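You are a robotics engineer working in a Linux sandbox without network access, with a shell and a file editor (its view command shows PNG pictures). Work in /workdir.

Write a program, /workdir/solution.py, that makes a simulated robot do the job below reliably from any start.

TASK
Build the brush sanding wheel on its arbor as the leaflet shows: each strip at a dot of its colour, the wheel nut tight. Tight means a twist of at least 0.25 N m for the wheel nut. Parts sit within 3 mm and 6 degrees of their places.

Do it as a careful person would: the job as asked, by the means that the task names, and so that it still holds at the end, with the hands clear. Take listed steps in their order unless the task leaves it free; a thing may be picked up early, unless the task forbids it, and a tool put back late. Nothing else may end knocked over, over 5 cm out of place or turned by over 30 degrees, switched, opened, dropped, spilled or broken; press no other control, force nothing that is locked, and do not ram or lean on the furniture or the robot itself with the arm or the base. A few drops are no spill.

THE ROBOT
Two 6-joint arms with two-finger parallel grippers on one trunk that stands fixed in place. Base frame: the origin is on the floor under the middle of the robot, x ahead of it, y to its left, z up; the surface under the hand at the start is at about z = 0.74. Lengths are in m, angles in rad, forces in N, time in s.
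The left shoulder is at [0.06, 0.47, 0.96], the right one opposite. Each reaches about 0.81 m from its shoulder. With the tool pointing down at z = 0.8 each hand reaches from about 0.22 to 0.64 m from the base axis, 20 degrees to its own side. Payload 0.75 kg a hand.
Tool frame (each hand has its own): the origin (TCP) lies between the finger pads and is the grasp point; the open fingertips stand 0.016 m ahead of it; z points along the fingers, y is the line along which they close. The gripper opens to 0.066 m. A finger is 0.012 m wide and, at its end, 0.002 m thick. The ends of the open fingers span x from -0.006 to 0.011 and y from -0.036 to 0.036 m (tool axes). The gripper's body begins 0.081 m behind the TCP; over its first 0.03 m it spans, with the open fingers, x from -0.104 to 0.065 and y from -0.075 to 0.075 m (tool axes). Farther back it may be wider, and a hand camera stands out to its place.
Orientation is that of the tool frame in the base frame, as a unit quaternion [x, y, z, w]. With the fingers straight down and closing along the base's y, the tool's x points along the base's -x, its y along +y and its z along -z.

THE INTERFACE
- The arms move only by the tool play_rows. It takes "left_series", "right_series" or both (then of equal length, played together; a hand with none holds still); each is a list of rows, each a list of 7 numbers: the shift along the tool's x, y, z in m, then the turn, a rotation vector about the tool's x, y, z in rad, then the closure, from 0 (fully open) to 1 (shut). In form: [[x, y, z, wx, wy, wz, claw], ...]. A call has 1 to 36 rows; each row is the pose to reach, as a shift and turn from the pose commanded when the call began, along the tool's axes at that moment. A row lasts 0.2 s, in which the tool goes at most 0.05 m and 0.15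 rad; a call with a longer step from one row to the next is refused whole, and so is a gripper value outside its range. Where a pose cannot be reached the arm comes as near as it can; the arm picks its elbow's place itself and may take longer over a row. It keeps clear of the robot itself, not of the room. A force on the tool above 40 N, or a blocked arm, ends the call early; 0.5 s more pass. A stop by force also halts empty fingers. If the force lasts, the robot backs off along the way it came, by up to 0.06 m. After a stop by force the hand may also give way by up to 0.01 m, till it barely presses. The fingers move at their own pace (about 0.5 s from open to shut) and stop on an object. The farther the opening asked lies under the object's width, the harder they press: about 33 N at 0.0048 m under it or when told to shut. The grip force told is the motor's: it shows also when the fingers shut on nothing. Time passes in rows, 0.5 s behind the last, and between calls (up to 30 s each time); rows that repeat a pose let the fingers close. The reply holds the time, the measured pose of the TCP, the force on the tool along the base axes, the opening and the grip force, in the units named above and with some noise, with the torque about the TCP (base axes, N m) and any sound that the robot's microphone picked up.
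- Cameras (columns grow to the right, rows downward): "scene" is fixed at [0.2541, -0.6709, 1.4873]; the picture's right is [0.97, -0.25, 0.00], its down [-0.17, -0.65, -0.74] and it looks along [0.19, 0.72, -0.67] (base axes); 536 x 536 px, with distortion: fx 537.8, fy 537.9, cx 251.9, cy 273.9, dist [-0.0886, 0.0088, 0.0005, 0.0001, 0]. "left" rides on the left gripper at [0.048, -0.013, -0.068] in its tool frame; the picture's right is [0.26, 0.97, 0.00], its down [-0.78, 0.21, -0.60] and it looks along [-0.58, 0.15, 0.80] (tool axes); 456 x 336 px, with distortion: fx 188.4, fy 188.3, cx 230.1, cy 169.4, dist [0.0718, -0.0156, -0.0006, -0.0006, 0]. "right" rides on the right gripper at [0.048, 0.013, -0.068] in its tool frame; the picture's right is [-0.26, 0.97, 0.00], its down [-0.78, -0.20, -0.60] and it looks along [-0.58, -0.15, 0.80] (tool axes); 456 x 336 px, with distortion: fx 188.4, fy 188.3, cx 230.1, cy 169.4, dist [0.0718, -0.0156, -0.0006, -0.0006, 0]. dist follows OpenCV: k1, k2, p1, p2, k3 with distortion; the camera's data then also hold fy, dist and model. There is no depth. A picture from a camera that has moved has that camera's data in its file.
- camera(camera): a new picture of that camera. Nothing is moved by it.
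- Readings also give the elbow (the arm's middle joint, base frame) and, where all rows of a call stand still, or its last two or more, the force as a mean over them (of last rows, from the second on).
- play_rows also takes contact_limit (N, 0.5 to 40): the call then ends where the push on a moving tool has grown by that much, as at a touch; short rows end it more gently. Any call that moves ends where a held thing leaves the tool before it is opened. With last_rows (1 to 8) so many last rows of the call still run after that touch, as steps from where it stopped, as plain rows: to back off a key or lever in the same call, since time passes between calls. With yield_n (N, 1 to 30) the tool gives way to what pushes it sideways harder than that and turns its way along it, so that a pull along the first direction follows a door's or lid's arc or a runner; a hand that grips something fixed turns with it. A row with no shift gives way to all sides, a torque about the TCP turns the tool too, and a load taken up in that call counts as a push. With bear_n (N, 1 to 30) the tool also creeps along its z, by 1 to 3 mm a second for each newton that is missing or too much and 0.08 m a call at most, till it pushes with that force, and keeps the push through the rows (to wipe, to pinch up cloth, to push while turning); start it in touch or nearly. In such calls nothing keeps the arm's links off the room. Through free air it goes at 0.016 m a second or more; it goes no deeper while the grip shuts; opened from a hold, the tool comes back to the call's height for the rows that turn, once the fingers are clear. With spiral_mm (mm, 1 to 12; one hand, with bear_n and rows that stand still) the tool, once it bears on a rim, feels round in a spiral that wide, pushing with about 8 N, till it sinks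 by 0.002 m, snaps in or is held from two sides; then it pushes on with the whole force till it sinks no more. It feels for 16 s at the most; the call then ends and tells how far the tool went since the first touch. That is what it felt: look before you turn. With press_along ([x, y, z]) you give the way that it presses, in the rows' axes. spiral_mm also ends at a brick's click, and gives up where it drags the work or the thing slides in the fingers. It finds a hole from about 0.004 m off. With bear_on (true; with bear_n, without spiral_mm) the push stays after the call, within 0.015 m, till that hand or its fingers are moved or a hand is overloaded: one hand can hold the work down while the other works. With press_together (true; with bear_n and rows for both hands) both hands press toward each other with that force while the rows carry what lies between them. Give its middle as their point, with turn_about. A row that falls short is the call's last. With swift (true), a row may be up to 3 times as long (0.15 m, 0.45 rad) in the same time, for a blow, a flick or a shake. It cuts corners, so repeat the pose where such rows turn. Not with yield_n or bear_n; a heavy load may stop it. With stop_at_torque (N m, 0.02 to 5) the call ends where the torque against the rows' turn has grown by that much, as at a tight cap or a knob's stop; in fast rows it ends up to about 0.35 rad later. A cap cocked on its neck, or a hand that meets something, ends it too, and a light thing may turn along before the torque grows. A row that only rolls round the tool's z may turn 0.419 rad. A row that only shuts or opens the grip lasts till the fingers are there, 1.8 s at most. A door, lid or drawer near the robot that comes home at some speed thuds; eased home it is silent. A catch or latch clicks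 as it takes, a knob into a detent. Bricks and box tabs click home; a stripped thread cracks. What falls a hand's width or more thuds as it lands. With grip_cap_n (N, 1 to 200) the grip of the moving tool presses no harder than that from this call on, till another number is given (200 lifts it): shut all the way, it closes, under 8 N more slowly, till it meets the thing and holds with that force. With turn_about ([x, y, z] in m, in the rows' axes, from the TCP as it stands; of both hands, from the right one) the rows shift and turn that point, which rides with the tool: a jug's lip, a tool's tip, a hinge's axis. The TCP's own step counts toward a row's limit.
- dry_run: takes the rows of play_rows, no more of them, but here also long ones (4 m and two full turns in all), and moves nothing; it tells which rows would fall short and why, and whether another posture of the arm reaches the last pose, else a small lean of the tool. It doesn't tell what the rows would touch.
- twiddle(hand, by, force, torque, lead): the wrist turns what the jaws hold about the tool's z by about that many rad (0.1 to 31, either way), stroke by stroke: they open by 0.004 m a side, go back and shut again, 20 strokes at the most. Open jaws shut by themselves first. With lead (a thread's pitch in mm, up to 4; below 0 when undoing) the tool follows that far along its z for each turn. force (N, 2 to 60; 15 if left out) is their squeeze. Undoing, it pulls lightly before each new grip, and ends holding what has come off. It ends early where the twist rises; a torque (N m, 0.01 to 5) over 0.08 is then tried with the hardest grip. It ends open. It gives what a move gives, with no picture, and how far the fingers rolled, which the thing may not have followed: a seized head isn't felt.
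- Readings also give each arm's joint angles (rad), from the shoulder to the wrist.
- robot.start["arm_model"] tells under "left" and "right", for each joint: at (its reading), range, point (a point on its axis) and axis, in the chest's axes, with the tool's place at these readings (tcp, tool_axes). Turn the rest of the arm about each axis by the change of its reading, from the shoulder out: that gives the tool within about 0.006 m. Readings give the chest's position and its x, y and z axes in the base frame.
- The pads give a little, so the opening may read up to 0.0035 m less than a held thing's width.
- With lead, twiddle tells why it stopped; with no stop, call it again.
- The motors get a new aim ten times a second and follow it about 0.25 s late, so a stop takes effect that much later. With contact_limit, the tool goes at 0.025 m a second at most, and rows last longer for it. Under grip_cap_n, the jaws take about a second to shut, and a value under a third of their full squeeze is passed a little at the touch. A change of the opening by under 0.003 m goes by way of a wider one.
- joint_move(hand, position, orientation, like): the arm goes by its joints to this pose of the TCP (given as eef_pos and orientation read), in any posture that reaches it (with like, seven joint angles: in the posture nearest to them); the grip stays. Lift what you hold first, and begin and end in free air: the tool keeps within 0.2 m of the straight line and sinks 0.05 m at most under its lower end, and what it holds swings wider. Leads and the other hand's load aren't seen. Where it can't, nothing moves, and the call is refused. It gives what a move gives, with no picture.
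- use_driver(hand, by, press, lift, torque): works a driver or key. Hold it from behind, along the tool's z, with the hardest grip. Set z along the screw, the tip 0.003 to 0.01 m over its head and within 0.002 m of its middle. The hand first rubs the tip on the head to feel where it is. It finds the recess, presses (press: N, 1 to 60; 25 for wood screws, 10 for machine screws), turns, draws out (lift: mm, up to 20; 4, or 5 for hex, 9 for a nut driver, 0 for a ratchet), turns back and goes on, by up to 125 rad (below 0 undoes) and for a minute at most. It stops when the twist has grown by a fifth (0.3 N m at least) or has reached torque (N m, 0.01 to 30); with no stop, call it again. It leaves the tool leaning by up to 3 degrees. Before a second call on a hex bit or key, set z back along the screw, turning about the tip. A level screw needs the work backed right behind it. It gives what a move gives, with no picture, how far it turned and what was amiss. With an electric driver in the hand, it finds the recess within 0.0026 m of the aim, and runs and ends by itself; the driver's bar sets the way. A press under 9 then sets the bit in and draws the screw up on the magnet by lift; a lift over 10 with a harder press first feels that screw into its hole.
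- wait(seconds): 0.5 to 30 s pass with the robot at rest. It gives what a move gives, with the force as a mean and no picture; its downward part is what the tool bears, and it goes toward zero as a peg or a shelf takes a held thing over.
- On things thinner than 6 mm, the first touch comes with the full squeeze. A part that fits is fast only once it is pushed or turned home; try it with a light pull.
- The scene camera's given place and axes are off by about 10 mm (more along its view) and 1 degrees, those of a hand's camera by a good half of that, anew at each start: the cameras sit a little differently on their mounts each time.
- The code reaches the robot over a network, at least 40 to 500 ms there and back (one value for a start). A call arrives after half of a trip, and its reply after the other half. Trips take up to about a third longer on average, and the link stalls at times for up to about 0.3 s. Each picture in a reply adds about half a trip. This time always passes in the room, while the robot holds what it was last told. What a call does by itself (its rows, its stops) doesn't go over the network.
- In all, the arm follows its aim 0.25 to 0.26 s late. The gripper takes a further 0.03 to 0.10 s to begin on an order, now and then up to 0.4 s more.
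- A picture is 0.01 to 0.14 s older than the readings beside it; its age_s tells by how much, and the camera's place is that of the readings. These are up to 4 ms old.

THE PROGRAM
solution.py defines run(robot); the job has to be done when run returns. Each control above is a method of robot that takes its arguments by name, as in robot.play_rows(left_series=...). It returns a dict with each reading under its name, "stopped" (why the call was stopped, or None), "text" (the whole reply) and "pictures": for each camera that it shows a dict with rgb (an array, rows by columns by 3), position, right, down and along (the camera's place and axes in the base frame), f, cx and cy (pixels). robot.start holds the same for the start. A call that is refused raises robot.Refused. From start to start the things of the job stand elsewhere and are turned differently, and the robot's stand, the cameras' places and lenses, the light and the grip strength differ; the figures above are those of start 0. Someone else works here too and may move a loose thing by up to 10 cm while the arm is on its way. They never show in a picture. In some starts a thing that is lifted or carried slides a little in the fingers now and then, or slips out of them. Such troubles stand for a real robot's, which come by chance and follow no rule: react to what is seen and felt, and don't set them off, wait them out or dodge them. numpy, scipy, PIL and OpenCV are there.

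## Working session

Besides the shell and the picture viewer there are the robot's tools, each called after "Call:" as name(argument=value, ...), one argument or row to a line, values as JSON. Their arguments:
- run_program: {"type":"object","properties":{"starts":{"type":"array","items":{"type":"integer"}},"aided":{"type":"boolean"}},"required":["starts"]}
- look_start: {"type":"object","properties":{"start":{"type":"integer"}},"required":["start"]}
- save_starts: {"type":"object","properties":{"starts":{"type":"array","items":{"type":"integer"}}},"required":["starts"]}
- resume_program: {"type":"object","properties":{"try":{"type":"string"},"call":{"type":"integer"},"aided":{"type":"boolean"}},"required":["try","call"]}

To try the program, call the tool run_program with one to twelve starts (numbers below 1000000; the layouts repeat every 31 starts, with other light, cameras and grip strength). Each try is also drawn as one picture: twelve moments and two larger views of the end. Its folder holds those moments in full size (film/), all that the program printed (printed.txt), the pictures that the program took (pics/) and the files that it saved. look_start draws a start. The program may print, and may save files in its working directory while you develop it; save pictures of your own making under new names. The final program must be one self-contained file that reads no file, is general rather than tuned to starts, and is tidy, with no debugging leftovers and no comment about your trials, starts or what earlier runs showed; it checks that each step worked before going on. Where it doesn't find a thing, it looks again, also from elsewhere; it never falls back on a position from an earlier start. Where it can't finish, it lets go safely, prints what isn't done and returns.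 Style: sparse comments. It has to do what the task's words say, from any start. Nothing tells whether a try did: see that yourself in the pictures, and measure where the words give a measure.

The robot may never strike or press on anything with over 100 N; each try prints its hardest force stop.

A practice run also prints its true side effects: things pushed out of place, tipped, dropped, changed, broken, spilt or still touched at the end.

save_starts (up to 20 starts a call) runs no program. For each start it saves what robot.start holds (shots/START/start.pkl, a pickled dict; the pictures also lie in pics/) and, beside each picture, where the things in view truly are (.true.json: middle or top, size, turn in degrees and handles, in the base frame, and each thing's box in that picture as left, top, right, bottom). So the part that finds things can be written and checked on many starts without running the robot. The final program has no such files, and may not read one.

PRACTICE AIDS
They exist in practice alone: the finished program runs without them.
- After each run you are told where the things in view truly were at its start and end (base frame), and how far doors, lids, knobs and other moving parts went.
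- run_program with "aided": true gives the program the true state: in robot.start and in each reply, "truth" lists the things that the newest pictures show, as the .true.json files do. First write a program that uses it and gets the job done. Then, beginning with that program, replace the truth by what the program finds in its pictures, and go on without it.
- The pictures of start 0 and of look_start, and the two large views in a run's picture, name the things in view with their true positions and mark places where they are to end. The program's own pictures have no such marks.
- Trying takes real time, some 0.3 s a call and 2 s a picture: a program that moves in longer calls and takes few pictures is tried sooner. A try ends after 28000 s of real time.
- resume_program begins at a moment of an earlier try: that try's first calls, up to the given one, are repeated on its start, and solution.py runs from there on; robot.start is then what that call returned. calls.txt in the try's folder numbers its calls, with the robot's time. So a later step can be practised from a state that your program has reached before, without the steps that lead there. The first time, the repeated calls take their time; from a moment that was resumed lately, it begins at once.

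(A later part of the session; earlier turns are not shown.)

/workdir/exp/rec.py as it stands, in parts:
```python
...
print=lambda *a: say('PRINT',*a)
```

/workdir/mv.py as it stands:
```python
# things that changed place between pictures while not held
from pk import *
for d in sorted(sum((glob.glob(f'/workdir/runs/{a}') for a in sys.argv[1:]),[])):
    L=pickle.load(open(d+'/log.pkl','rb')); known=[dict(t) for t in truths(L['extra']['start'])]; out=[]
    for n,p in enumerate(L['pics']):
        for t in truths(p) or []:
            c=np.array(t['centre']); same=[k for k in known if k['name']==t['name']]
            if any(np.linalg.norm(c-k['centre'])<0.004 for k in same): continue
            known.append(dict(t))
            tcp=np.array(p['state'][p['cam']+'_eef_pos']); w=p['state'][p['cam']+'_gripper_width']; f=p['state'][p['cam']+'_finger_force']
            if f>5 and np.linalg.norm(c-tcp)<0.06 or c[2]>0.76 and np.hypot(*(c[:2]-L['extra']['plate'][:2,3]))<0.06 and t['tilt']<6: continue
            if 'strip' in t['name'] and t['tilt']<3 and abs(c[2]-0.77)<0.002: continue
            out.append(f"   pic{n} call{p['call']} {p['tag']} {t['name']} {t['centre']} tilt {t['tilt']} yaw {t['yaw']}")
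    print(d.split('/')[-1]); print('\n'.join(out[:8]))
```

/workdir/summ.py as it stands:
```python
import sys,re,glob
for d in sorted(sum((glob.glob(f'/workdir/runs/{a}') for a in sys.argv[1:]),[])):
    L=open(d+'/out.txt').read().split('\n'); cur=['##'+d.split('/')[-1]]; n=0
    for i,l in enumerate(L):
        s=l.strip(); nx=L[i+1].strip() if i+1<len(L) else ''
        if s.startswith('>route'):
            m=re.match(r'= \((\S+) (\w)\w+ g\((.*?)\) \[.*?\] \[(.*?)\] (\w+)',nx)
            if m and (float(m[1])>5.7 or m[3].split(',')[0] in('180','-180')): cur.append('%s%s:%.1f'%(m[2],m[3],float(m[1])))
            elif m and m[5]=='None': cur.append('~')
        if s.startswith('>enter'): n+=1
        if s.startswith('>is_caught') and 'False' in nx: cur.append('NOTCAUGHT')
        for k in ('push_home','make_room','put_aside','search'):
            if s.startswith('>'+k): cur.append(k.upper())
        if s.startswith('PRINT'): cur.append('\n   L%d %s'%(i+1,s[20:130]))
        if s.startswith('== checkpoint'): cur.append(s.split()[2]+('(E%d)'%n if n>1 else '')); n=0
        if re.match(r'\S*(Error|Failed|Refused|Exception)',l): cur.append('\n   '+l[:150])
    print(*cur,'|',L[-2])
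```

Call:
run_program(
  starts=[0,1,2,3,4,5,13,23,30,24,25,28],
  aided=true,
)

```text
start 0: the program ran to its end; ended at 1677 s after 616 calls; force stops 0; side effects: none; picture: runs/021_start0/film.png
truly, at the start (base frame, m): spacer collar middle [0.414, 0.178, 0.748], turned -41.0 degrees; flange middle [0.382, 0.094, 0.745], turned -7.0 degrees; flange middle [0.523, -0.059, 0.745], turned 138.0 degrees; slotted hub middle [0.527, 0.124, 0.77], turned -1.0 degrees; coarse brush strip middle [0.439, 0.338, 0.778], turned -80.0 degrees; coarse brush strip middle [0.478, 0.345, 0.778], turned -80.0 degrees; coarse brush strip middle [0.517, 0.352, 0.778], turned -80.0 degrees; coarse brush strip middle [0.557, 0.359, 0.778], turned -80.0 degrees; coarse brush strip middle [0.596, 0.366, 0.778], turned -80.0 degrees; coarse brush strip middle [0.636, 0.373, 0.778], turned -80.0 degrees; fine brush strip middle [0.313, -0.314, 0.778], turned -71.0 degrees; fine brush strip middle [0.35, -0.3, 0.778], turned -71.0 degrees; fine brush strip middle [0.388, -0.287, 0.778], turned -71.0 degrees; fine brush strip middle [0.426, -0.274, 0.778], turned -71.0 degrees; fine brush strip middle [0.463, -0.26, 0.778], turned -71.0 degrees; fine brush strip middle [0.501, -0.247, 0.778], turned -71.0 degrees
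truly, at the end (base frame, m): flange middle [0.525, 0.032, 0.845], turned 103.0 degrees; slotted hub middle [0.525, 0.032, 0.81], turned 30.0 degrees; coarse brush strip middle [0.566, 0.055, 0.81], turned 30.0 degrees; coarse brush strip middle [0.525, -0.015, 0.81], turned -91.0 degrees; coarse brush strip middle [0.526, 0.079, 0.81], turned 90.0 degrees; coarse brush strip middle [0.566, 0.008, 0.81], turned -30.0 degrees; coarse brush strip middle [0.484, 0.008, 0.81], turned -150.0 degrees; coarse brush strip middle [0.484, 0.055, 0.81], turned 150.0 degrees; fine brush strip middle [0.478, 0.032, 0.81], turned 180.0 degrees; fine brush strip middle [0.549, 0.072, 0.81], turned 60.0 degrees; fine brush strip middle [0.502, 0.072, 0.81], turned 120.0 degrees; fine brush strip middle [0.572, 0.031, 0.81], turned -1.0 degrees; fine brush strip middle [0.501, -0.009, 0.81], turned -121.0 degrees; fine brush strip middle [0.548, -0.009, 0.81], turned -61.0 degrees; wheel nut middle [0.525, 0.031, 0.862], turned -102.0 degrees; fine strip rack middle [0.408, -0.279, 0.752], turned -71.0 degrees

start 1: the program ran to its end; ended at 1255 s after 510 calls; force stops 0; side effects: none; picture: runs/021_start1/film.png
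truly, at the start (base frame, m): spacer collar middle [0.258, 0.111, 0.748], turned -56.0 degrees; flange middle [0.713, 0.277, 0.745], turned -107.0 degrees; flange middle [0.425, 0.116, 0.745], turned 68.0 degrees; slotted hub middle [0.543, -0.167, 0.77], turned -50.0 degrees; coarse brush strip middle [0.424, 0.357, 0.778], turned -82.0 degrees; coarse brush strip middle [0.464, 0.362, 0.778], turned -82.0 degrees; coarse brush strip middle [0.503, 0.368, 0.778], turned -82.0 degrees; coarse brush strip middle [0.543, 0.373, 0.778], turned -82.0 degrees; coarse brush strip middle [0.582, 0.378, 0.778], turned -82.0 degrees; coarse brush strip middle [0.622, 0.383, 0.778], turned -82.0 degrees; fine brush strip middle [0.459, -0.29, 0.778], turned -96.0 degrees; fine brush strip middle [0.499, -0.294, 0.778], turned -96.0 degrees; fine brush strip middle [0.539, -0.299, 0.778], turned -96.0 degrees; fine brush strip middle [0.579, -0.303, 0.778], turned -96.0 degrees; fine brush strip middle [0.619, -0.307, 0.778], turned -96.0 degrees; fine brush strip middle [0.658, -0.311, 0.778], turned -96.0 degrees
truly, at the end (base frame, m): flange middle [0.792, 0.304, 0.745], turned -109.0 degrees; slotted hub middle [0.525, 0.032, 0.81], turned -89.0 degrees; coarse brush strip middle [0.525, -0.015, 0.81], turned -89.0 degrees; coarse brush strip middle [0.565, 0.056, 0.81], turned 31.0 degrees; coarse brush strip middle [0.524, 0.079, 0.81], turned 91.0 degrees; coarse brush strip middle [0.566, 0.009, 0.81], turned -29.0 degrees; coarse brush strip middle [0.484, 0.008, 0.81], turned -149.0 degrees; coarse brush strip middle [0.484, 0.055, 0.81], turned 151.0 degrees; fine brush strip middle [0.478, 0.031, 0.81], turned -180.0 degrees; fine brush strip middle [0.501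, 0.072, 0.81], turned 121.0 degrees; fine brush strip middle [0.548, 0.073, 0.81], turned 60.0 degrees; fine brush strip middle [0.502, -0.009, 0.81], turned -120.0 degrees; fine brush strip middle [0.572, 0.032, 0.81], turned 1.0 degrees; fine brush strip middle [0.548, -0.009, 0.81], turned -61.0 degrees; wheel nut middle [0.427, -0.105, 0.752], turned 99.0 degrees; coarse strip rack middle [0.523, 0.371, 0.752], turned -82.0 degrees

start 2: the program ran to its end; ended at 1784 s after 645 calls; force stops 0; side effects: none; picture: runs/021_start2/film.png
truly, at the start (base frame, m): spacer collar middle [0.426, 0.141, 0.748], turned -26.0 degrees; flange middle [0.755, 0.361, 0.745], turned 153.0 degrees; flange middle [0.312, 0.138, 0.745], turned -126.0 degrees; slotted hub middle [0.46, -0.078, 0.77], turned -62.0 degrees; coarse brush strip middle [0.372, 0.305, 0.778], turned -77.0 degrees; coarse brush strip middle [0.41, 0.314, 0.778], turned -77.0 degrees; coarse brush strip middle [0.449, 0.323, 0.778], turned -77.0 degrees; coarse brush strip middle [0.488, 0.332, 0.778], turned -77.0 degrees; coarse brush strip middle [0.527, 0.341, 0.778], turned -77.0 degrees; coarse brush strip middle [0.566, 0.35, 0.778], turned -77.0 degrees; fine brush strip middle [0.503, -0.274, 0.778], turned -93.0 degrees; fine brush strip middle [0.543, -0.276, 0.778], turned -93.0 degrees; fine brush strip middle [0.582, -0.278, 0.778], turned -93.0 degrees; fine brush strip middle [0.622, -0.28, 0.778], turned -93.0 degrees; fine brush strip middle [0.662, -0.282, 0.778], turned -93.0 degrees; fine brush strip middle [0.702, -0.283, 0.778], turned -93.0 degrees
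truly, at the end (base frame, m): flange middle [0.525, 0.032, 0.845], turned 129.0 degrees; slotted hub middle [0.525, 0.032, 0.81], turned -90.0 degrees; coarse brush strip middle [0.484, 0.055, 0.81], turned 150.0 degrees; coarse brush strip middle [0.525, 0.079, 0.81], turned 90.0 degrees; coarse brush strip middle [0.566, 0.055, 0.81], turned 30.0 degrees; coarse brush strip middle [0.526, -0.015, 0.81], turned -89.0 degrees; coarse brush strip middle [0.566, 0.008, 0.81], turned -30.0 degrees; coarse brush strip middle [0.485, 0.008, 0.81], turned -150.0 degrees; fine brush strip middle [0.548, 0.073, 0.81], turned 61.0 degrees; fine brush strip middle [0.478, 0.031, 0.81], turned -179.0 degrees; fine brush strip middle [0.501, 0.072, 0.81], turned 120.0 degrees; fine brush strip middle [0.502, -0.009, 0.81], turned -120.0 degrees; fine brush strip middle [0.572, 0.032, 0.81], turned 1.0 degrees; fine brush strip middle [0.549, -0.009, 0.81], turned -59.0 degrees; wheel nut middle [0.526, 0.032, 0.862], turned -4.0 degrees; coarse strip rack middle [0.47, 0.327, 0.752], turned -77.0 degrees

start 3: the program ran to its end; ended at 1649 s after 622 calls; force stops 0; side effects: none; picture: runs/021_start3/film.png
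truly, at the start (base frame, m): spacer collar middle [0.436, 0.086, 0.748], turned 128.0 degrees; flange middle [0.598, 0.266, 0.745], turned -62.0 degrees; flange middle [0.606, 0.106, 0.745], turned -76.0 degrees; slotted hub middle [0.442, 0.448, 0.77], turned -59.0 degrees; coarse brush strip middle [0.328, 0.179, 0.778], turned -60.0 degrees; coarse brush strip middle [0.363, 0.199, 0.778], turned -60.0 degrees; coarse brush strip middle [0.398, 0.219, 0.778], turned -60.0 degrees; coarse brush strip middle [0.432, 0.239, 0.778], turned -60.0 degrees; coarse brush strip middle [0.467, 0.259, 0.778], turned -60.0 degrees; coarse brush strip middle [0.502, 0.279, 0.778], turned -60.0 degrees; fine brush strip middle [0.509, -0.315, 0.778], turned -85.0 degrees; fine brush strip middle [0.549, -0.311, 0.778], turned -85.0 degrees; fine brush strip middle [0.589, -0.308, 0.778], turned -85.0 degrees; fine brush strip middle [0.628, -0.305, 0.778], turned -85.0 degrees; fine brush strip middle [0.668, -0.302, 0.778], turned -85.0 degrees; fine brush strip middle [0.708, -0.298, 0.778], turned -85.0 degrees
truly, at the end (base frame, m): flange middle [0.525, 0.032, 0.845], turned -152.0 degrees; slotted hub middle [0.525, 0.032, 0.81], turned -31.0 degrees; coarse brush strip middle [0.566, 0.055, 0.81], turned 29.0 degrees; coarse brush strip middle [0.526, 0.079, 0.81], turned 89.0 degrees; coarse brush strip middle [0.524, -0.015, 0.81], turned -91.0 degrees; coarse brush strip middle [0.484, 0.009, 0.81], turned -151.0 degrees; coarse brush strip middle [0.485, 0.056, 0.81], turned 149.0 degrees; coarse brush strip middle [0.565, 0.008, 0.81], turned -31.0 degrees; fine brush strip middle [0.501, -0.009, 0.81], turned -121.0 degrees; fine brush strip middle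 [0.478, 0.032, 0.81], turned 179.0 degrees; fine brush strip middle [0.572, 0.031, 0.81], turned -1.0 degrees; fine brush strip middle [0.549, 0.072, 0.81], turned 59.0 degrees; fine brush strip middle [0.502, 0.073, 0.81], turned 120.0 degrees; fine brush strip middle [0.548, -0.009, 0.81], turned -61.0 degrees; wheel nut middle [0.525, 0.031, 0.862], turned -82.0 degrees; coarse strip rack middle [0.415, 0.229, 0.752], turned -60.0 degrees

start 4: the program ran to its end; ended at 1902 s after 650 calls; force stops 0; side effects: none; picture: runs/021_start4/film.png
truly, at the start (base frame, m): spacer collar middle [0.417, 0.141, 0.748], turned 138.0 degrees; flange middle [0.386, 0.043, 0.745], turned -70.0 degrees; flange middle [0.712, -0.271, 0.745], turned -144.0 degrees; slotted hub middle [0.636, 0.093, 0.77], turned -172.0 degrees; coarse brush strip middle [0.333, 0.305, 0.778], turned -90.0 degrees; coarse brush strip middle [0.373, 0.305, 0.778], turned -90.0 degrees; coarse brush strip middle [0.413, 0.305, 0.778], turned -90.0 degrees; coarse brush strip middle [0.453, 0.305, 0.778], turned -90.0 degrees; coarse brush strip middle [0.493, 0.305, 0.778], turned -90.0 degrees; coarse brush strip middle [0.533, 0.304, 0.778], turned -90.0 degrees; fine brush strip middle [0.378, -0.281, 0.778], turned -60.0 degrees; fine brush strip middle [0.412, -0.261, 0.778], turned -60.0 degrees; fine brush strip middle [0.447, -0.241, 0.778], turned -60.0 degrees; fine brush strip middle [0.481, -0.221, 0.778], turned -60.0 degrees; fine brush strip middle [0.516, -0.201, 0.778], turned -60.0 degrees; fine brush strip middle [0.55, -0.18, 0.778], turned -60.0 degrees
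truly, at the end (base frame, m): flange middle [0.525, 0.032, 0.845], turned -124.0 degrees; slotted hub middle [0.525, 0.032, 0.81], turned 150.0 degrees; coarse brush strip middle [0.525, 0.079, 0.81], turned 90.0 degrees; coarse brush strip middle [0.485, 0.055, 0.81], turned 150.0 degrees; coarse brush strip middle [0.525, -0.015, 0.81], turned -90.0 degrees; coarse brush strip middle [0.566, 0.055, 0.81], turned 30.0 degrees; coarse brush strip middle [0.565, 0.007, 0.81], turned -32.0 degrees; coarse brush strip middle [0.484, 0.008, 0.81], turned -150.0 degrees; fine brush strip middle [0.478, 0.032, 0.81], turned 180.0 degrees; fine brush strip middle [0.501, -0.009, 0.81], turned -120.0 degrees; fine brush strip middle [0.502, 0.073, 0.81], turned 119.0 degrees; fine brush strip middle [0.572, 0.032, 0.81], turned 0.0 degrees; fine brush strip middle [0.549, -0.009, 0.81], turned -60.0 degrees; wheel nut middle [0.526, 0.032, 0.862], turned 19.0 degrees; coarse strip rack middle [0.433, 0.305, 0.752], turned -90.0 degrees; fine strip rack middle [0.466, -0.229, 0.752], turned -60.0 degrees

start 5: the program ran to its end; ended at 1615 s after 585 calls; force stops 0; side effects: none; picture: runs/021_start5/film.png
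truly, at the start (base frame, m): spacer collar middle [0.256, 0.225, 0.748], turned 45.0 degrees; flange middle [0.519, 0.211, 0.745], turned -161.0 degrees; flange middle [0.568, -0.07, 0.745], turned -79.0 degrees; slotted hub middle [0.377, 0.149, 0.77], turned -53.0 degrees; coarse brush strip middle [0.48, 0.411, 0.778], turned -116.0 degrees; coarse brush strip middle [0.516, 0.394, 0.778], turned -116.0 degrees; coarse brush strip middle [0.552, 0.376, 0.778], turned -116.0 degrees; coarse brush strip middle [0.588, 0.359, 0.778], turned -116.0 degrees; coarse brush strip middle [0.624, 0.342, 0.778], turned -116.0 degrees; coarse brush strip middle [0.66, 0.324, 0.778], turned -116.0 degrees; fine brush strip middle [0.387, -0.292, 0.778], turned -100.0 degrees; fine brush strip middle [0.426, -0.299, 0.778], turned -100.0 degrees; fine brush strip middle [0.465, -0.306, 0.778], turned -100.0 degrees; fine brush strip middle [0.505, -0.313, 0.778], turned -100.0 degrees; fine brush strip middle [0.544, -0.321, 0.778], turned -100.0 degrees; fine brush strip middle [0.583, -0.328, 0.778], turned -100.0 degrees
truly, at the end (base frame, m): flange middle [0.525, 0.032, 0.845], turned -90.0 degrees; slotted hub middle [0.525, 0.032, 0.81], turned 30.0 degrees; coarse brush strip middle [0.526, 0.079, 0.81], turned 90.0 degrees; coarse brush strip middle [0.525, -0.015, 0.81], turned -90.0 degrees; coarse brush strip middle [0.566, 0.008, 0.81], turned -31.0 degrees; coarse brush strip middle [0.484, 0.009, 0.81], turned -151.0 degrees; coarse brush strip middle [0.485, 0.055, 0.81], turned 150.0 degrees; fine brush strip middle [0.548, -0.009, 0.81], turned -60.0 degrees; fine brush strip middle [0.502, 0.073, 0.81], turned 120.0 degrees; fine brush strip middle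 [0.478, 0.032, 0.81], turned 180.0 degrees; fine brush strip middle [0.549, 0.072, 0.81], turned 60.0 degrees; fine brush strip middle [0.501, -0.009, 0.81], turned -121.0 degrees; fine brush strip middle [0.572, 0.032, 0.81], turned 1.0 degrees; wheel nut middle [0.526, 0.033, 0.862], turned 61.0 degrees; fine strip rack middle [0.487, -0.309, 0.752], turned -100.0 degrees; coarse strip rack middle [0.571, 0.369, 0.752], turned -116.0 degrees

start 13: the program ran to its end; ended at 802 s after 353 calls; force stops 0; side effects: none; picture: runs/021_start13/film.png
truly, at the start (base frame, m): spacer collar middle [0.322, 0.357, 0.748], turned -163.0 degrees; flange middle [0.528, 0.303, 0.745], turned 180.0 degrees; flange middle [0.461, 0.138, 0.745], turned -16.0 degrees; slotted hub middle [0.59, -0.039, 0.77], turned -143.0 degrees; coarse brush strip middle [0.502, 0.463, 0.778], turned -81.0 degrees; coarse brush strip middle [0.542, 0.469, 0.778], turned -81.0 degrees; coarse brush strip middle [0.581, 0.475, 0.778], turned -81.0 degrees; coarse brush strip middle [0.621, 0.481, 0.778], turned -81.0 degrees; coarse brush strip middle [0.66, 0.487, 0.778], turned -81.0 degrees; coarse brush strip middle [0.7, 0.494, 0.778], turned -81.0 degrees; fine brush strip middle [0.375, -0.177, 0.778], turned -100.0 degrees; fine brush strip middle [0.414, -0.184, 0.778], turned -100.0 degrees; fine brush strip middle [0.453, -0.191, 0.778], turned -100.0 degrees; fine brush strip middle [0.493, -0.198, 0.778], turned -100.0 degrees; fine brush strip middle [0.532, -0.206, 0.778], turned -100.0 degrees; fine brush strip middle [0.571, -0.213, 0.778], turned -100.0 degrees
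truly, at the end (base frame, m): spacer collar middle [0.575, 0.132, 0.762], turned 128.0 degrees; flange middle [0.576, 0.132, 0.775], turned 88.0 degrees; flange middle [0.461, 0.138, 0.745], turned -16.0 degrees; slotted hub middle [0.421, -0.108, 0.769], turned -117.0 degrees; coarse brush strip middle [0.502, 0.463, 0.778], turned -81.0 degrees; coarse brush strip middle [0.542, 0.469, 0.778], turned -81.0 degrees; coarse brush strip middle [0.581, 0.475, 0.778], turned -81.0 degrees; coarse brush strip middle [0.621, 0.481, 0.778], turned -81.0 degrees; coarse brush strip middle [0.66, 0.487, 0.778], turned -81.0 degrees; coarse brush strip middle [0.7, 0.494, 0.778], turned -81.0 degrees; fine brush strip middle [0.375, -0.177, 0.778], turned -100.0 degrees; fine brush strip middle [0.414, -0.184, 0.778], turned -100.0 degrees; fine brush strip middle [0.453, -0.191, 0.778], turned -100.0 degrees; fine brush strip middle [0.493, -0.199, 0.778], turned -100.0 degrees; fine brush strip middle [0.532, -0.206, 0.778], turned -100.0 degrees; fine brush strip middle [0.571, -0.213, 0.778], turned -100.0 degrees

start 23: the program ran to its end; ended at 2319 s after 865 calls; force stops 2, the hardest at 40 N; side effects: none; picture: runs/021_start23/film.png
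truly, at the start (base frame, m): spacer collar middle [0.618, -0.074, 0.748], turned -100.0 degrees; flange middle [0.491, 0.159, 0.745], turned 146.0 degrees; flange middle [0.418, -0.004, 0.745], turned 170.0 degrees; slotted hub middle [0.544, -0.127, 0.77], turned -111.0 degrees; coarse brush strip middle [0.478, 0.292, 0.778], turned -84.0 degrees; coarse brush strip middle [0.518, 0.296, 0.778], turned -84.0 degrees; coarse brush strip middle [0.557, 0.3, 0.778], turned -84.0 degrees; coarse brush strip middle [0.597, 0.304, 0.778], turned -84.0 degrees; coarse brush strip middle [0.637, 0.308, 0.778], turned -84.0 degrees; coarse brush strip middle [0.677, 0.312, 0.778], turned -84.0 degrees; fine brush strip middle [0.411, -0.325, 0.778], turned -78.0 degrees; fine brush strip middle [0.45, -0.317, 0.778], turned -78.0 degrees; fine brush strip middle [0.489, -0.308, 0.778], turned -78.0 degrees; fine brush strip middle [0.528, -0.3, 0.778], turned -78.0 degrees; fine brush strip middle [0.568, -0.291, 0.778], turned -78.0 degrees; fine brush strip middle [0.607, -0.283, 0.778], turned -78.0 degrees
truly, at the end (base frame, m): flange middle [0.575, 0.032, 0.845], turned 151.0 degrees; slotted hub middle [0.575, 0.032, 0.81], turned -151.0 degrees; coarse brush strip middle [0.576, 0.079, 0.81], turned 89.0 degrees; coarse brush strip middle [0.535, 0.056, 0.81], turned 149.0 degrees; coarse brush strip middle [0.615, 0.007, 0.81], turned -31.0 degrees; coarse brush strip middle [0.616, 0.054, 0.81], turned 29.0 degrees; coarse brush strip middle [0.574, -0.015, 0.81], turned -92.0 degrees; coarse brush strip middle [0.534, 0.01, 0.81], turned -151.0 degrees; fine brush strip middle [0.597, -0.009, 0.81], turned -62.0 degrees; fine brush strip middle [0.528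, 0.033, 0.81], turned 179.0 degrees; fine brush strip middle [0.55, -0.008, 0.81], turned -122.0 degrees; fine brush strip middle [0.622, 0.031, 0.81], turned -2.0 degrees; fine brush strip middle [0.553, 0.073, 0.81], turned 118.0 degrees; fine brush strip middle [0.6, 0.072, 0.81], turned 58.0 degrees; wheel nut middle [0.574, 0.031, 0.862], turned -138.0 degrees; fine strip rack middle [0.511, -0.303, 0.752], turned -78.0 degrees

start 30: the program ran to its end; ended at 1739 s after 646 calls; force stops 0; side effects: none; picture: runs/021_start30/film.png
truly, at the start (base frame, m): spacer collar middle [0.447, 0.005, 0.748], turned 79.0 degrees; flange middle [0.493, 0.242, 0.745], turned -173.0 degrees; flange middle [0.303, -0.12, 0.745], turned -171.0 degrees; slotted hub middle [0.603, 0.114, 0.77], turned 166.0 degrees; coarse brush strip middle [0.406, 0.41, 0.778], turned -109.0 degrees; coarse brush strip middle [0.444, 0.397, 0.778], turned -109.0 degrees; coarse brush strip middle [0.482, 0.384, 0.778], turned -109.0 degrees; coarse brush strip middle [0.52, 0.371, 0.778], turned -109.0 degrees; coarse brush strip middle [0.558, 0.358, 0.778], turned -109.0 degrees; coarse brush strip middle [0.596, 0.346, 0.778], turned -109.0 degrees; fine brush strip middle [0.461, -0.278, 0.778], turned -111.0 degrees; fine brush strip middle [0.498, -0.293, 0.778], turned -111.0 degrees; fine brush strip middle [0.535, -0.307, 0.778], turned -111.0 degrees; fine brush strip middle [0.573, -0.322, 0.778], turned -111.0 degrees; fine brush strip middle [0.61, -0.336, 0.778], turned -111.0 degrees; fine brush strip middle [0.647, -0.351, 0.778], turned -111.0 degrees
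truly, at the end (base frame, m): flange middle [0.525, 0.032, 0.845], turned -149.0 degrees; slotted hub middle [0.525, 0.032, 0.81], turned 149.0 degrees; coarse brush strip middle [0.565, 0.008, 0.81], turned -31.0 degrees; coarse brush strip middle [0.526, 0.079, 0.81], turned 89.0 degrees; coarse brush strip middle [0.566, 0.055, 0.81], turned 29.0 degrees; coarse brush strip middle [0.524, -0.015, 0.81], turned -91.0 degrees; coarse brush strip middle [0.484, 0.009, 0.81], turned -151.0 degrees; coarse brush strip middle [0.485, 0.056, 0.81], turned 149.0 degrees; fine brush strip middle [0.502, 0.073, 0.81], turned 119.0 degrees; fine brush strip middle [0.478, 0.032, 0.81], turned 180.0 degrees; fine brush strip middle [0.501, -0.009, 0.81], turned -120.0 degrees; fine brush strip middle [0.548, -0.009, 0.81], turned -61.0 degrees; fine brush strip middle [0.572, 0.031, 0.81], turned 0.0 degrees; wheel nut middle [0.524, 0.033, 0.862], turned 134.0 degrees; coarse strip rack middle [0.502, 0.378, 0.752], turned -109.0 degrees; fine strip rack middle [0.557, -0.313, 0.752], turned -111.0 degrees

start 24: the program ran to its end; ended at 1829 s after 656 calls; force stops 0; side effects: none; picture: runs/021_start24/film.png
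truly, at the start (base frame, m): spacer collar middle [0.33, -0.026, 0.748], turned 110.0 degrees; flange middle [0.244, 0.291, 0.745], turned 96.0 degrees; slotted hub middle [0.586, 0.162, 0.77], turned -126.0 degrees; coarse brush strip middle [0.442, 0.384, 0.778], turned -121.0 degrees; coarse brush strip middle [0.476, 0.363, 0.778], turned -121.0 degrees; coarse brush strip middle [0.511, 0.342, 0.778], turned -121.0 degrees; coarse brush strip middle [0.545, 0.322, 0.778], turned -121.0 degrees; coarse brush strip middle [0.579, 0.301, 0.778], turned -121.0 degrees; coarse brush strip middle [0.613, 0.28, 0.778], turned -121.0 degrees; fine brush strip middle [0.476, -0.291, 0.778], turned -92.0 degrees; fine brush strip middle [0.516, -0.292, 0.778], turned -92.0 degrees; fine brush strip middle [0.556, -0.294, 0.778], turned -92.0 degrees; fine brush strip middle [0.596, -0.295, 0.778], turned -92.0 degrees; fine brush strip middle [0.636, -0.297, 0.778], turned -92.0 degrees; fine brush strip middle [0.676, -0.299, 0.778], turned -92.0 degrees; wheel nut middle [0.349, -0.17, 0.752], turned 155.0 degrees
truly, at the end (base frame, m): flange middle [0.525, 0.032, 0.845], turned -171.0 degrees; slotted hub middle [0.525, 0.032, 0.81], turned -150.0 degrees; coarse brush strip middle [0.526, 0.079, 0.81], turned 89.0 degrees; coarse brush strip middle [0.485, 0.056, 0.81], turned 149.0 degrees; coarse brush strip middle [0.525, -0.015, 0.81], turned -90.0 degrees; coarse brush strip middle [0.566, 0.008, 0.81], turned -31.0 degrees; coarse brush strip middle [0.484, 0.009, 0.81], turned -150.0 degrees; fine brush strip middle [0.478, 0.033, 0.81], turned 180.0 degrees; fine brush strip middle [0.502, 0.073, 0.81], turned 119.0 degrees; fine brush strip middle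 [0.549, 0.073, 0.81], turned 59.0 degrees; fine brush strip middle [0.501, -0.008, 0.81], turned -120.0 degrees; fine brush strip middle [0.572, 0.032, 0.81], turned 0.0 degrees; fine brush strip middle [0.548, -0.009, 0.81], turned -61.0 degrees; wheel nut middle [0.524, 0.031, 0.862], turned -148.0 degrees; coarse strip rack middle [0.526, 0.334, 0.752], turned -121.0 degrees; fine strip rack middle [0.58, -0.294, 0.752], turned -93.0 degrees

start 25: the program ran to its end; ended at 2025 s after 688 calls; force stops 2, the hardest at 40 N; side effects: none; picture: runs/021_start25/film.png
truly, at the start (base frame, m): spacer collar middle [0.484, 0.21, 0.748], turned 16.0 degrees; flange middle [0.753, 0.337, 0.745], turned -126.0 degrees; flange middle [0.595, -0.05, 0.745], turned 92.0 degrees; slotted hub middle [0.548, 0.129, 0.77], turned -72.0 degrees; coarse brush strip middle [0.376, 0.357, 0.778], turned -85.0 degrees; coarse brush strip middle [0.416, 0.361, 0.778], turned -85.0 degrees; coarse brush strip middle [0.456, 0.365, 0.778], turned -85.0 degrees; coarse brush strip middle [0.496, 0.368, 0.778], turned -85.0 degrees; coarse brush strip middle [0.536, 0.372, 0.778], turned -85.0 degrees; coarse brush strip middle [0.576, 0.376, 0.778], turned -85.0 degrees; fine brush strip middle [0.334, -0.166, 0.778], turned -88.0 degrees; fine brush strip middle [0.374, -0.164, 0.778], turned -88.0 degrees; fine brush strip middle [0.414, -0.163, 0.778], turned -88.0 degrees; fine brush strip middle [0.454, -0.161, 0.778], turned -88.0 degrees; fine brush strip middle [0.494, -0.16, 0.778], turned -88.0 degrees; fine brush strip middle [0.534, -0.158, 0.778], turned -88.0 degrees
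truly, at the end (base frame, m): flange middle [0.525, 0.032, 0.775], turned -135.0 degrees; flange middle [0.525, 0.032, 0.845], turned 52.0 degrees; slotted hub middle [0.525, 0.032, 0.81], turned -31.0 degrees; coarse brush strip middle [0.485, 0.056, 0.81], turned 150.0 degrees; coarse brush strip middle [0.525, -0.015, 0.81], turned -90.0 degrees; coarse brush strip middle [0.525, 0.079, 0.81], turned 90.0 degrees; coarse brush strip middle [0.566, 0.055, 0.81], turned 30.0 degrees; coarse brush strip middle [0.566, 0.008, 0.81], turned -30.0 degrees; coarse brush strip middle [0.484, 0.008, 0.81], turned -150.0 degrees; fine brush strip middle [0.502, 0.073, 0.81], turned 119.0 degrees; fine brush strip middle [0.478, 0.032, 0.81], turned 180.0 degrees; fine brush strip middle [0.546, -0.01, 0.81], turned -65.0 degrees; fine brush strip middle [0.501, -0.009, 0.81], turned -120.0 degrees; fine brush strip middle [0.572, 0.032, 0.81], turned 1.0 degrees; fine brush strip middle [0.549, 0.072, 0.81], turned 60.0 degrees; wheel nut middle [0.525, 0.031, 0.862], turned -101.0 degrees

start 28: the program ran to its end; ended at 1697 s after 610 calls; force stops 0; side effects: none; picture: runs/021_start28/film.png
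truly, at the start (base frame, m): spacer collar middle [0.723, 0.294, 0.748], turned 130.0 degrees; flange middle [0.505, -0.074, 0.745], turned 19.0 degrees; flange middle [0.626, -0.039, 0.745], turned -55.0 degrees; slotted hub middle [0.402, 0.104, 0.77], turned 84.0 degrees; coarse brush strip middle [0.39, 0.198, 0.778], turned -80.0 degrees; coarse brush strip middle [0.429, 0.205, 0.778], turned -80.0 degrees; coarse brush strip middle [0.468, 0.212, 0.778], turned -80.0 degrees; coarse brush strip middle [0.508, 0.219, 0.778], turned -80.0 degrees; coarse brush strip middle [0.547, 0.226, 0.778], turned -80.0 degrees; coarse brush strip middle [0.587, 0.233, 0.778], turned -80.0 degrees; fine brush strip middle [0.363, -0.304, 0.778], turned -92.0 degrees; fine brush strip middle [0.403, -0.306, 0.778], turned -92.0 degrees; fine brush strip middle [0.443, -0.308, 0.778], turned -92.0 degrees; fine brush strip middle [0.483, -0.31, 0.778], turned -92.0 degrees; fine brush strip middle [0.523, -0.311, 0.778], turned -92.0 degrees; fine brush strip middle [0.563, -0.313, 0.778], turned -92.0 degrees
truly, at the end (base frame, m): flange middle [0.525, 0.032, 0.845], turned -95.0 degrees; slotted hub middle [0.525, 0.032, 0.81], turned 149.0 degrees; coarse brush strip middle [0.526, 0.079, 0.81], turned 89.0 degrees; coarse brush strip middle [0.485, 0.056, 0.81], turned 149.0 degrees; coarse brush strip middle [0.484, 0.009, 0.81], turned -151.0 degrees; coarse brush strip middle [0.524, -0.015, 0.81], turned -91.0 degrees; coarse brush strip middle [0.565, 0.007, 0.81], turned -32.0 degrees; fine brush strip middle [0.548, -0.009, 0.81], turned -61.0 degrees; fine brush strip middle [0.502, 0.073, 0.81], turned 119.0 degrees; fine brush strip middle [0.478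, 0.032, 0.81], turned 179.0 degrees; fine brush strip middle [0.5, -0.008, 0.81], turned -123.0 degrees; fine brush strip middle [0.549, 0.072, 0.81], turned 60.0 degrees; wheel nut middle [0.524, 0.033, 0.862], turned 135.0 degrees; fine strip rack middle [0.463, -0.308, 0.752], turned -92.0 degrees; coarse strip rack middle [0.488, 0.216, 0.752], turned -80.0 degrees
```

```bash
cd /workdir && python3 summ.py '021*'; python3 mv.py '021*'
```

```text
##021_start0 stock s1 f2 h3 c4 c5 c6 ~ c7 c8 c9 ~ f10 ~ f11(E2) ~ f12 ~ f13 ~ f14 ~ f15 f16 w17 
   L582 uilt and its nut is tight. | real 1794 cpu 95 robot 1676.6
##021_start1 stock s1(E2) f2(E2) h3 c4 c5 c6 ~ c7 c8(E2) c9 f10 ~ f11 ~ f12 ~ f13 ~ f14 f15 
   L493 the flange is not where it was. SEARCH l0,10:inf MAKE_ROOM 
   L504 no hold takes the flange to its place. SEARCH l0,10:inf MAKE_ROOM 
   L515 no hold takes the flange to its place. SEARCH l0,10:inf MAKE_ROOM 
   L526 no hold takes the flange to its place. SEARCH l0,10:inf MAKE_ROOM 
   L537 no hold takes the flange to its place. SEARCH l0,10:inf MAKE_ROOM 
   L548 no hold takes the flange to its place. SEARCH l0,10:inf MAKE_ROOM 
   L559 no hold takes the flange to its place. SEARCH l0,10:inf MAKE_ROOM 
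   L570 no hold takes the flange to its place. 
   L572 the flange could not be fitted. Still to be fitted: flange, wheel nut. | real 1325 cpu 95 robot 1255.4
##021_start13 stock s1 f2(E2) ~ 
   L85 the hub slipped out of the fingers. SEARCH 
   L98 the hub slipped out of the fingers. SEARCH 
   L109 the hub is not found. SEARCH 
   L120 the hub is not found. SEARCH 
   L131 the hub is not found. SEARCH 
   L142 the hub is not found. SEARCH 
   L153 the hub is not found. SEARCH 
   L164 the hub is not found. 
   L166 the hub could not be fitted. Still to be fitted: hub, flange, wheel nut, coarse strip, coarse strip, coarse st | real 816 cpu 73 robot 802.1
##021_start2 stock s1 f2(E3) h3 c4 c5 c6 c7 ~ c8 c9 ~ f10 ~ f11(E2) ~ f12 ~ f13 ~ f14 f15 f16(E2) w17 
   L624 uilt and its nut is tight. | real 1865 cpu 87 robot 1783.7
##021_start23 stock l0,10:inf MAKE_ROOM ~ 
   L39 the right arm stopped in row 3 (right hand): the force on the tool passed its limit at 40 N (the readings are  SEARCH 
   L51 the spacer collar is not where it was. SEARCH s1 f2(E2) h3 
   L141 the coarse strip is not where it was. SEARCH l180,30:7.7 c4 ~ c5 ~ c6 ~ c7 ~ c8 c9 ~ f10 ~ f11 ~ f12 r-90,20:10.3 l180,50:7.9 
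   L553 the left arm stopped in row 3 (left hand): the force on the tool passed its limit at 40 N (the readings are fr PUT_ASIDE l180,50:7.9 f13(E8) ~ f14 ~ f15 f16 w17 
   L820 uilt and its nut is tight. | real 2463 cpu 123 robot 2318.7
##021_start24 stock s1(E3) f2(E2) h3 c4 c5 c6 ~ c7 ~ c8 c9 f10 ~ f11 ~ f12 ~ f13 ~ f14(E3) f15 f16 w17 
   L645 uilt and its nut is tight. | real 1926 cpu 97 robot 1828.6
##021_start25 stock s1 f2 r0,35:7.4 
   L61 the grip missed the flange. SEARCH r0,35:8.4 
   L75 the right arm stopped in row 16 (right hand): the force on the tool passed its limit at 40 N (the readings are SEARCH r0,40:11.0 h3 c4 c5 c6 c7 ~ c8 c9 f10 f11 f12(E2) ~ f13 ~ 
   L450 the fine strip sits askew in the hand. PUT_ASIDE 
   L463 the fine strip is not where it was. SEARCH l89,70:8.4 f14 ~ 
   L514 the fine strip is not where it was. SEARCH ~ 
   L526 the fine strip is not where it was. SEARCH ~ 
   L539 the right arm stopped in row 5 (right hand): the force on the tool passed its limit at 40 N (the readings are  SEARCH ~ f15 f16 w17 
   L682 uilt and its nut is tight. | real 2084 cpu 128 robot 2025.2
##021_start28 stock s1 
   L40 the flange is not where it was. SEARCH f2 h3 c4 c5 c6 c7(E2) c8 ~ c9 f10 f11 f12 r-90,20:6.0 f13 ~ f14 ~ f15 f16 w17 
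   L597 uilt and its nut is tight. | real 1854 cpu 83 robot 1696.5
##021_start3 stock s1(E2) f2 h3 c4 c5 c6 c7 c8 ~ c9 ~ f10 ~ f11 ~ f12 ~ f13 ~ f14 f15 f16 w17 
   L593 uilt and its nut is tight. | real 1708 cpu 81 robot 1648.6
##021_start30 stock s1(E2) f2 
   L71 the hub is not where it was. SEARCH h3 ~ c4 ~ c5 ~ c6 ~ c7 c8 c9 f10 f11 ~ f12 f13 ~ f14(E2) ~ f15 f16(E3) w17 
   L635 uilt and its nut is tight. | real 1886 cpu 87 robot 1739.3
##021_start4 stock s1(E3) f2 h3 c4 c5 c6 c7 ~ c8 c9 ~ f10(E2) ~ f11 ~ f12 ~ f13 ~ f14(E4) f15 f16 w17 
   L641 uilt and its nut is tight. | real 2022 cpu 93 robot 1902.1
##021_start5 stock s1 f2(E2) h3 c4 c5 ~ c6 ~ c7 c8 c9 f10 f11 f12 ~ f13 ~ f14 ~ f15 f16 w17 
   L569 uilt and its nut is tight. | real 1690 cpu 86 robot 1614.8
021_start0

021_start1
   pic1 call6  wheel nut [0.427, -0.105, 0.752] tilt 0 yaw 99.0
   pic94 call467 pick flange [0.792, 0.304, 0.745] tilt 0 yaw -109.0
021_start13
   pic1 call6  wheel nut [0.408, -0.026, 0.752] tilt 0 yaw 115.0
   pic2 call8  coarse strip rack [0.601, 0.479, 0.752] tilt 0 yaw -81.0
   pic4 call12  fine strip rack [0.473, -0.194, 0.752] tilt 0 yaw -100.0
   pic33 call117 pick slotted hub [0.374, 0.082, 0.77] tilt 0 yaw -106.0
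   pic34 call123 search slotted hub [0.389, 0.062, 0.77] tilt 0 yaw -112.0
   pic38 call139 search slotted hub [0.421, -0.108, 0.769] tilt 90 yaw -117.0
   pic55 call175 search leaflet [0.795, 0.049, 0.873] tilt 0 yaw -102.0
021_start2
   pic1 call6  wheel nut [0.351, -0.002, 0.752] tilt 0 yaw -41.0
   pic1 call6  coarse strip rack [0.469, 0.328, 0.752] tilt 0 yaw -77.0
   pic4 call12  leaflet [0.75, 0.048, 0.873] tilt 0 yaw -85.0
   pic34 call120 pick flange [0.369, 0.101, 0.745] tilt 0 yaw 32.0
   pic55 call241 pick fine strip rack [0.602, -0.278, 0.752] tilt 0 yaw -93.0
021_start23
   pic26 call70 pick slotted hub [0.367, -0.165, 0.77] tilt 0 yaw 150.0
   pic28 call83 search spacer collar [0.331, -0.061, 0.748] tilt 0 yaw -139.0
   pic31 call93 pick spacer collar [0.337, -0.115, 0.748] tilt 0 yaw -131.0
   pic39 call134 check_hold coarse brush strip [0.473, 0.297, 0.783] tilt 73 yaw -57.0
021_start24
   pic4 call12  flange [0.522, -0.079, 0.745] tilt 0 yaw -150.0
021_start25
   pic35 call111 search fine brush strip [0.49, -0.16, 0.778] tilt 9 yaw -88.0
   pic35 call111 search fine brush strip [0.515, -0.155, 0.781] tilt 84 yaw -173.0
   pic40 call136 pick flange [0.375, -0.277, 0.745] tilt 0 yaw 96.0
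   pic52 call210 check_hold coarse brush strip [0.492, 0.367, 0.778] tilt 1 yaw -84.0
   pic52 call210 check_hold coarse brush strip [0.531, 0.371, 0.778] tilt 1 yaw -85.0
   pic52 call210 check_hold coarse brush strip [0.571, 0.375, 0.778] tilt 1 yaw -85.0
   pic90 call436 pick fine brush strip [0.39, 0.103, 0.744] tilt 90 yaw -106.0
021_start28
   pic27 call75 pick flange [0.436, -0.075, 0.745] tilt 0 yaw 17.0
   pic36 call120 pick flange [0.37, -0.014, 0.745] tilt 0 yaw -95.0
021_start3
   pic0 call4  wheel nut [0.275, -0.02, 0.752] tilt 0 yaw 14.0
   pic33 call114 pick flange [0.356, 0.037, 0.745] tilt 0 yaw 164.0
   pic59 call265 check_hold leaflet [0.789, 0.052, 0.873] tilt 0 yaw -90.0
   pic62 call281 pick fine strip rack [0.608, -0.306, 0.752] tilt 0 yaw -85.0
   pic63 call287 check_hold coarse strip rack [0.415, 0.229, 0.752] tilt 0 yaw -60.0
021_start30
   pic31 call98 pick slotted hub [0.617, 0.186, 0.77] tilt 0 yaw 169.0
   pic47 call187 check_hold wheel nut [0.421, -0.105, 0.752] tilt 0 yaw -177.0
021_start4

021_start5
```

```bash
cd /workdir && sed -n 55,110p runs/021_start13/out.txt | cut -c1-200; python3 -c "
import pickle
L=pickle.load(open('runs/021_start13/log.pkl','rb'))
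for j in L['extra']['start']['arm_model']['left']['joints'] if 'joints' in L['extra']['start']['arm_model']['left'] else [L['extra']['start']['arm_model']['left']]: print(j)
"
```

```text
   miss [ 0.5 -0.4  0.7]
   >sunk left [572.5 132.1 845.1 120] @92 t218
    = 0.004198
   >sunk left [572.5 132.1 845.1 120] @93 t221
    = 0.009481
   = True
 >is_seated flange @96 t228
  see#30 flange 0.75 90 [ 0.3 -1.1 -0.9 -3.3 -3.6  0.3]
  = True
== checkpoint f2 call 97 t 228.3
>attempt hub . . @97 t228
 >slide_on hub @97 t228
  >route hub . 0.1092 @97 t228
   = (3.191 right g(44,40) [0.0 0.0 0.0 180] [370.0 80.0 740.0 -135] None)
  >pick right hub g(44,40) [0.0 0.0 0.0 180] @97 t228
   see#31 hub 0.77 437 [-0.8  0.3  0.4  3.5  0.3 -1.1]
   miss [-0.1 -1.  -1.1]
  >set_down right [370.0 80.0 740.0 -135] 0.066 @104 t254
   >check_hold right @106 t258
    held#32 3 best 0.79 [-0.2 -0.3  0.4 -7.5 12.  -0.1]
   miss [-0.1  2.4  3. ]
   miss [1.  1.2 2.8]
  >route hub . 0.1092 @113 t276
   = (0.0472 left g(0,30) [0.0 0.0 0.0 0] [572.5 132.1 780.9 120] 0)
  >pick left hub g(0,30) [0.0 0.0 0.0 0] @113 t276
   see#33 hub 0.90 429 [ 2.8  2.3 -0.  -0.  -5.  -8.9]
   miss [ 0.8 -0.7  1. ]
   >regain @120 t301
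   ! Lost the hub slipped out of the fingers
  ! Lost the hub slipped out of the fingers
PRINT Trying again: the hub slipped out of the fingers.
 >slide_on hub @121 t302
  >search hub @121 t302
   >spot . hub @128 t319
    spotted 3 (array([385.7,  61. , 770.8]), 'up', array([-0., -0., 10.]), 'x', array([ 9.3, -3.7, -0. ]))
    = True
  >route hub . 0.1092 @128 t319
   = (0.0472 left g(15,30) [0.0 0.0 0.0 60] [572.5 132.1 780.9 120] 0)
  >pick left hub g(15,30) [0.0 0.0 0.0 60] @128 t319
   see#37 hub 0.90 431 [ 3.3 -0.8 -0.8 -3.3 -4.5  1.3]
   miss [0.6 0.2 0.8]
  >regain @136 t346
  ! Lost the hub slipped out of the fingers
PRINT Trying again: the hub slipped out of the fingers.
 >slide_on hub @137 t346
  >search hub @137 t346
   >spot . hub @143 t359
    spotted 3 False
    = False
   >spot . hub @172 t410
    spotted 17 False
    = False
   ! Failed the hub is not found
  ! Failed the hub is not found
PRINT Trying again: the hub is not found.
 >slide_on hub @172 t410
{'at': [0.67056, -0.03281, 0.0, 1.65126, 0.00262, 1.53955, 0.66672], 'range': [[-3.05433, 3.05433], [-1.81514, 1.22173], [0.0, 0.0], [0.03491, 3.10669], [-3.05433, 3.05433], [-1.8326, 2.19911], [-3.05433, 3.05433]], 'point': [[0.06, 0.47, -0.048], [0.06, 0.47, 0.0], [0.06, 0.47, 0.0], [0.0989, 0.4391, 0.3018], [0.2555, 0.315, 0.2923], [0.3337, 0.2529, 0.2875], [0.3322, 0.2538, 0.1828]], 'axis': [[0.0, 0.0, -1.0], [0.6214, 0.7835, 0.0], [0.0, 0.0, 0.0], [0.6214, 0.7835, 0.0], [-0.7826, 0.6207, 0.0476], [0.6213, 0.7836, -0.0026], [0.0145, -0.0081, 0.9999]], 'slides': [False, False, False, False, False, False, False], 'tcp': [0.3309, 0.2545, 0.0878], 'tool_axes': [[-0.9999, 0.0028, 0.0137], [0.0029, 1.0, 0.0081], [-0.0137, 0.0081, -0.9999]]}
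```

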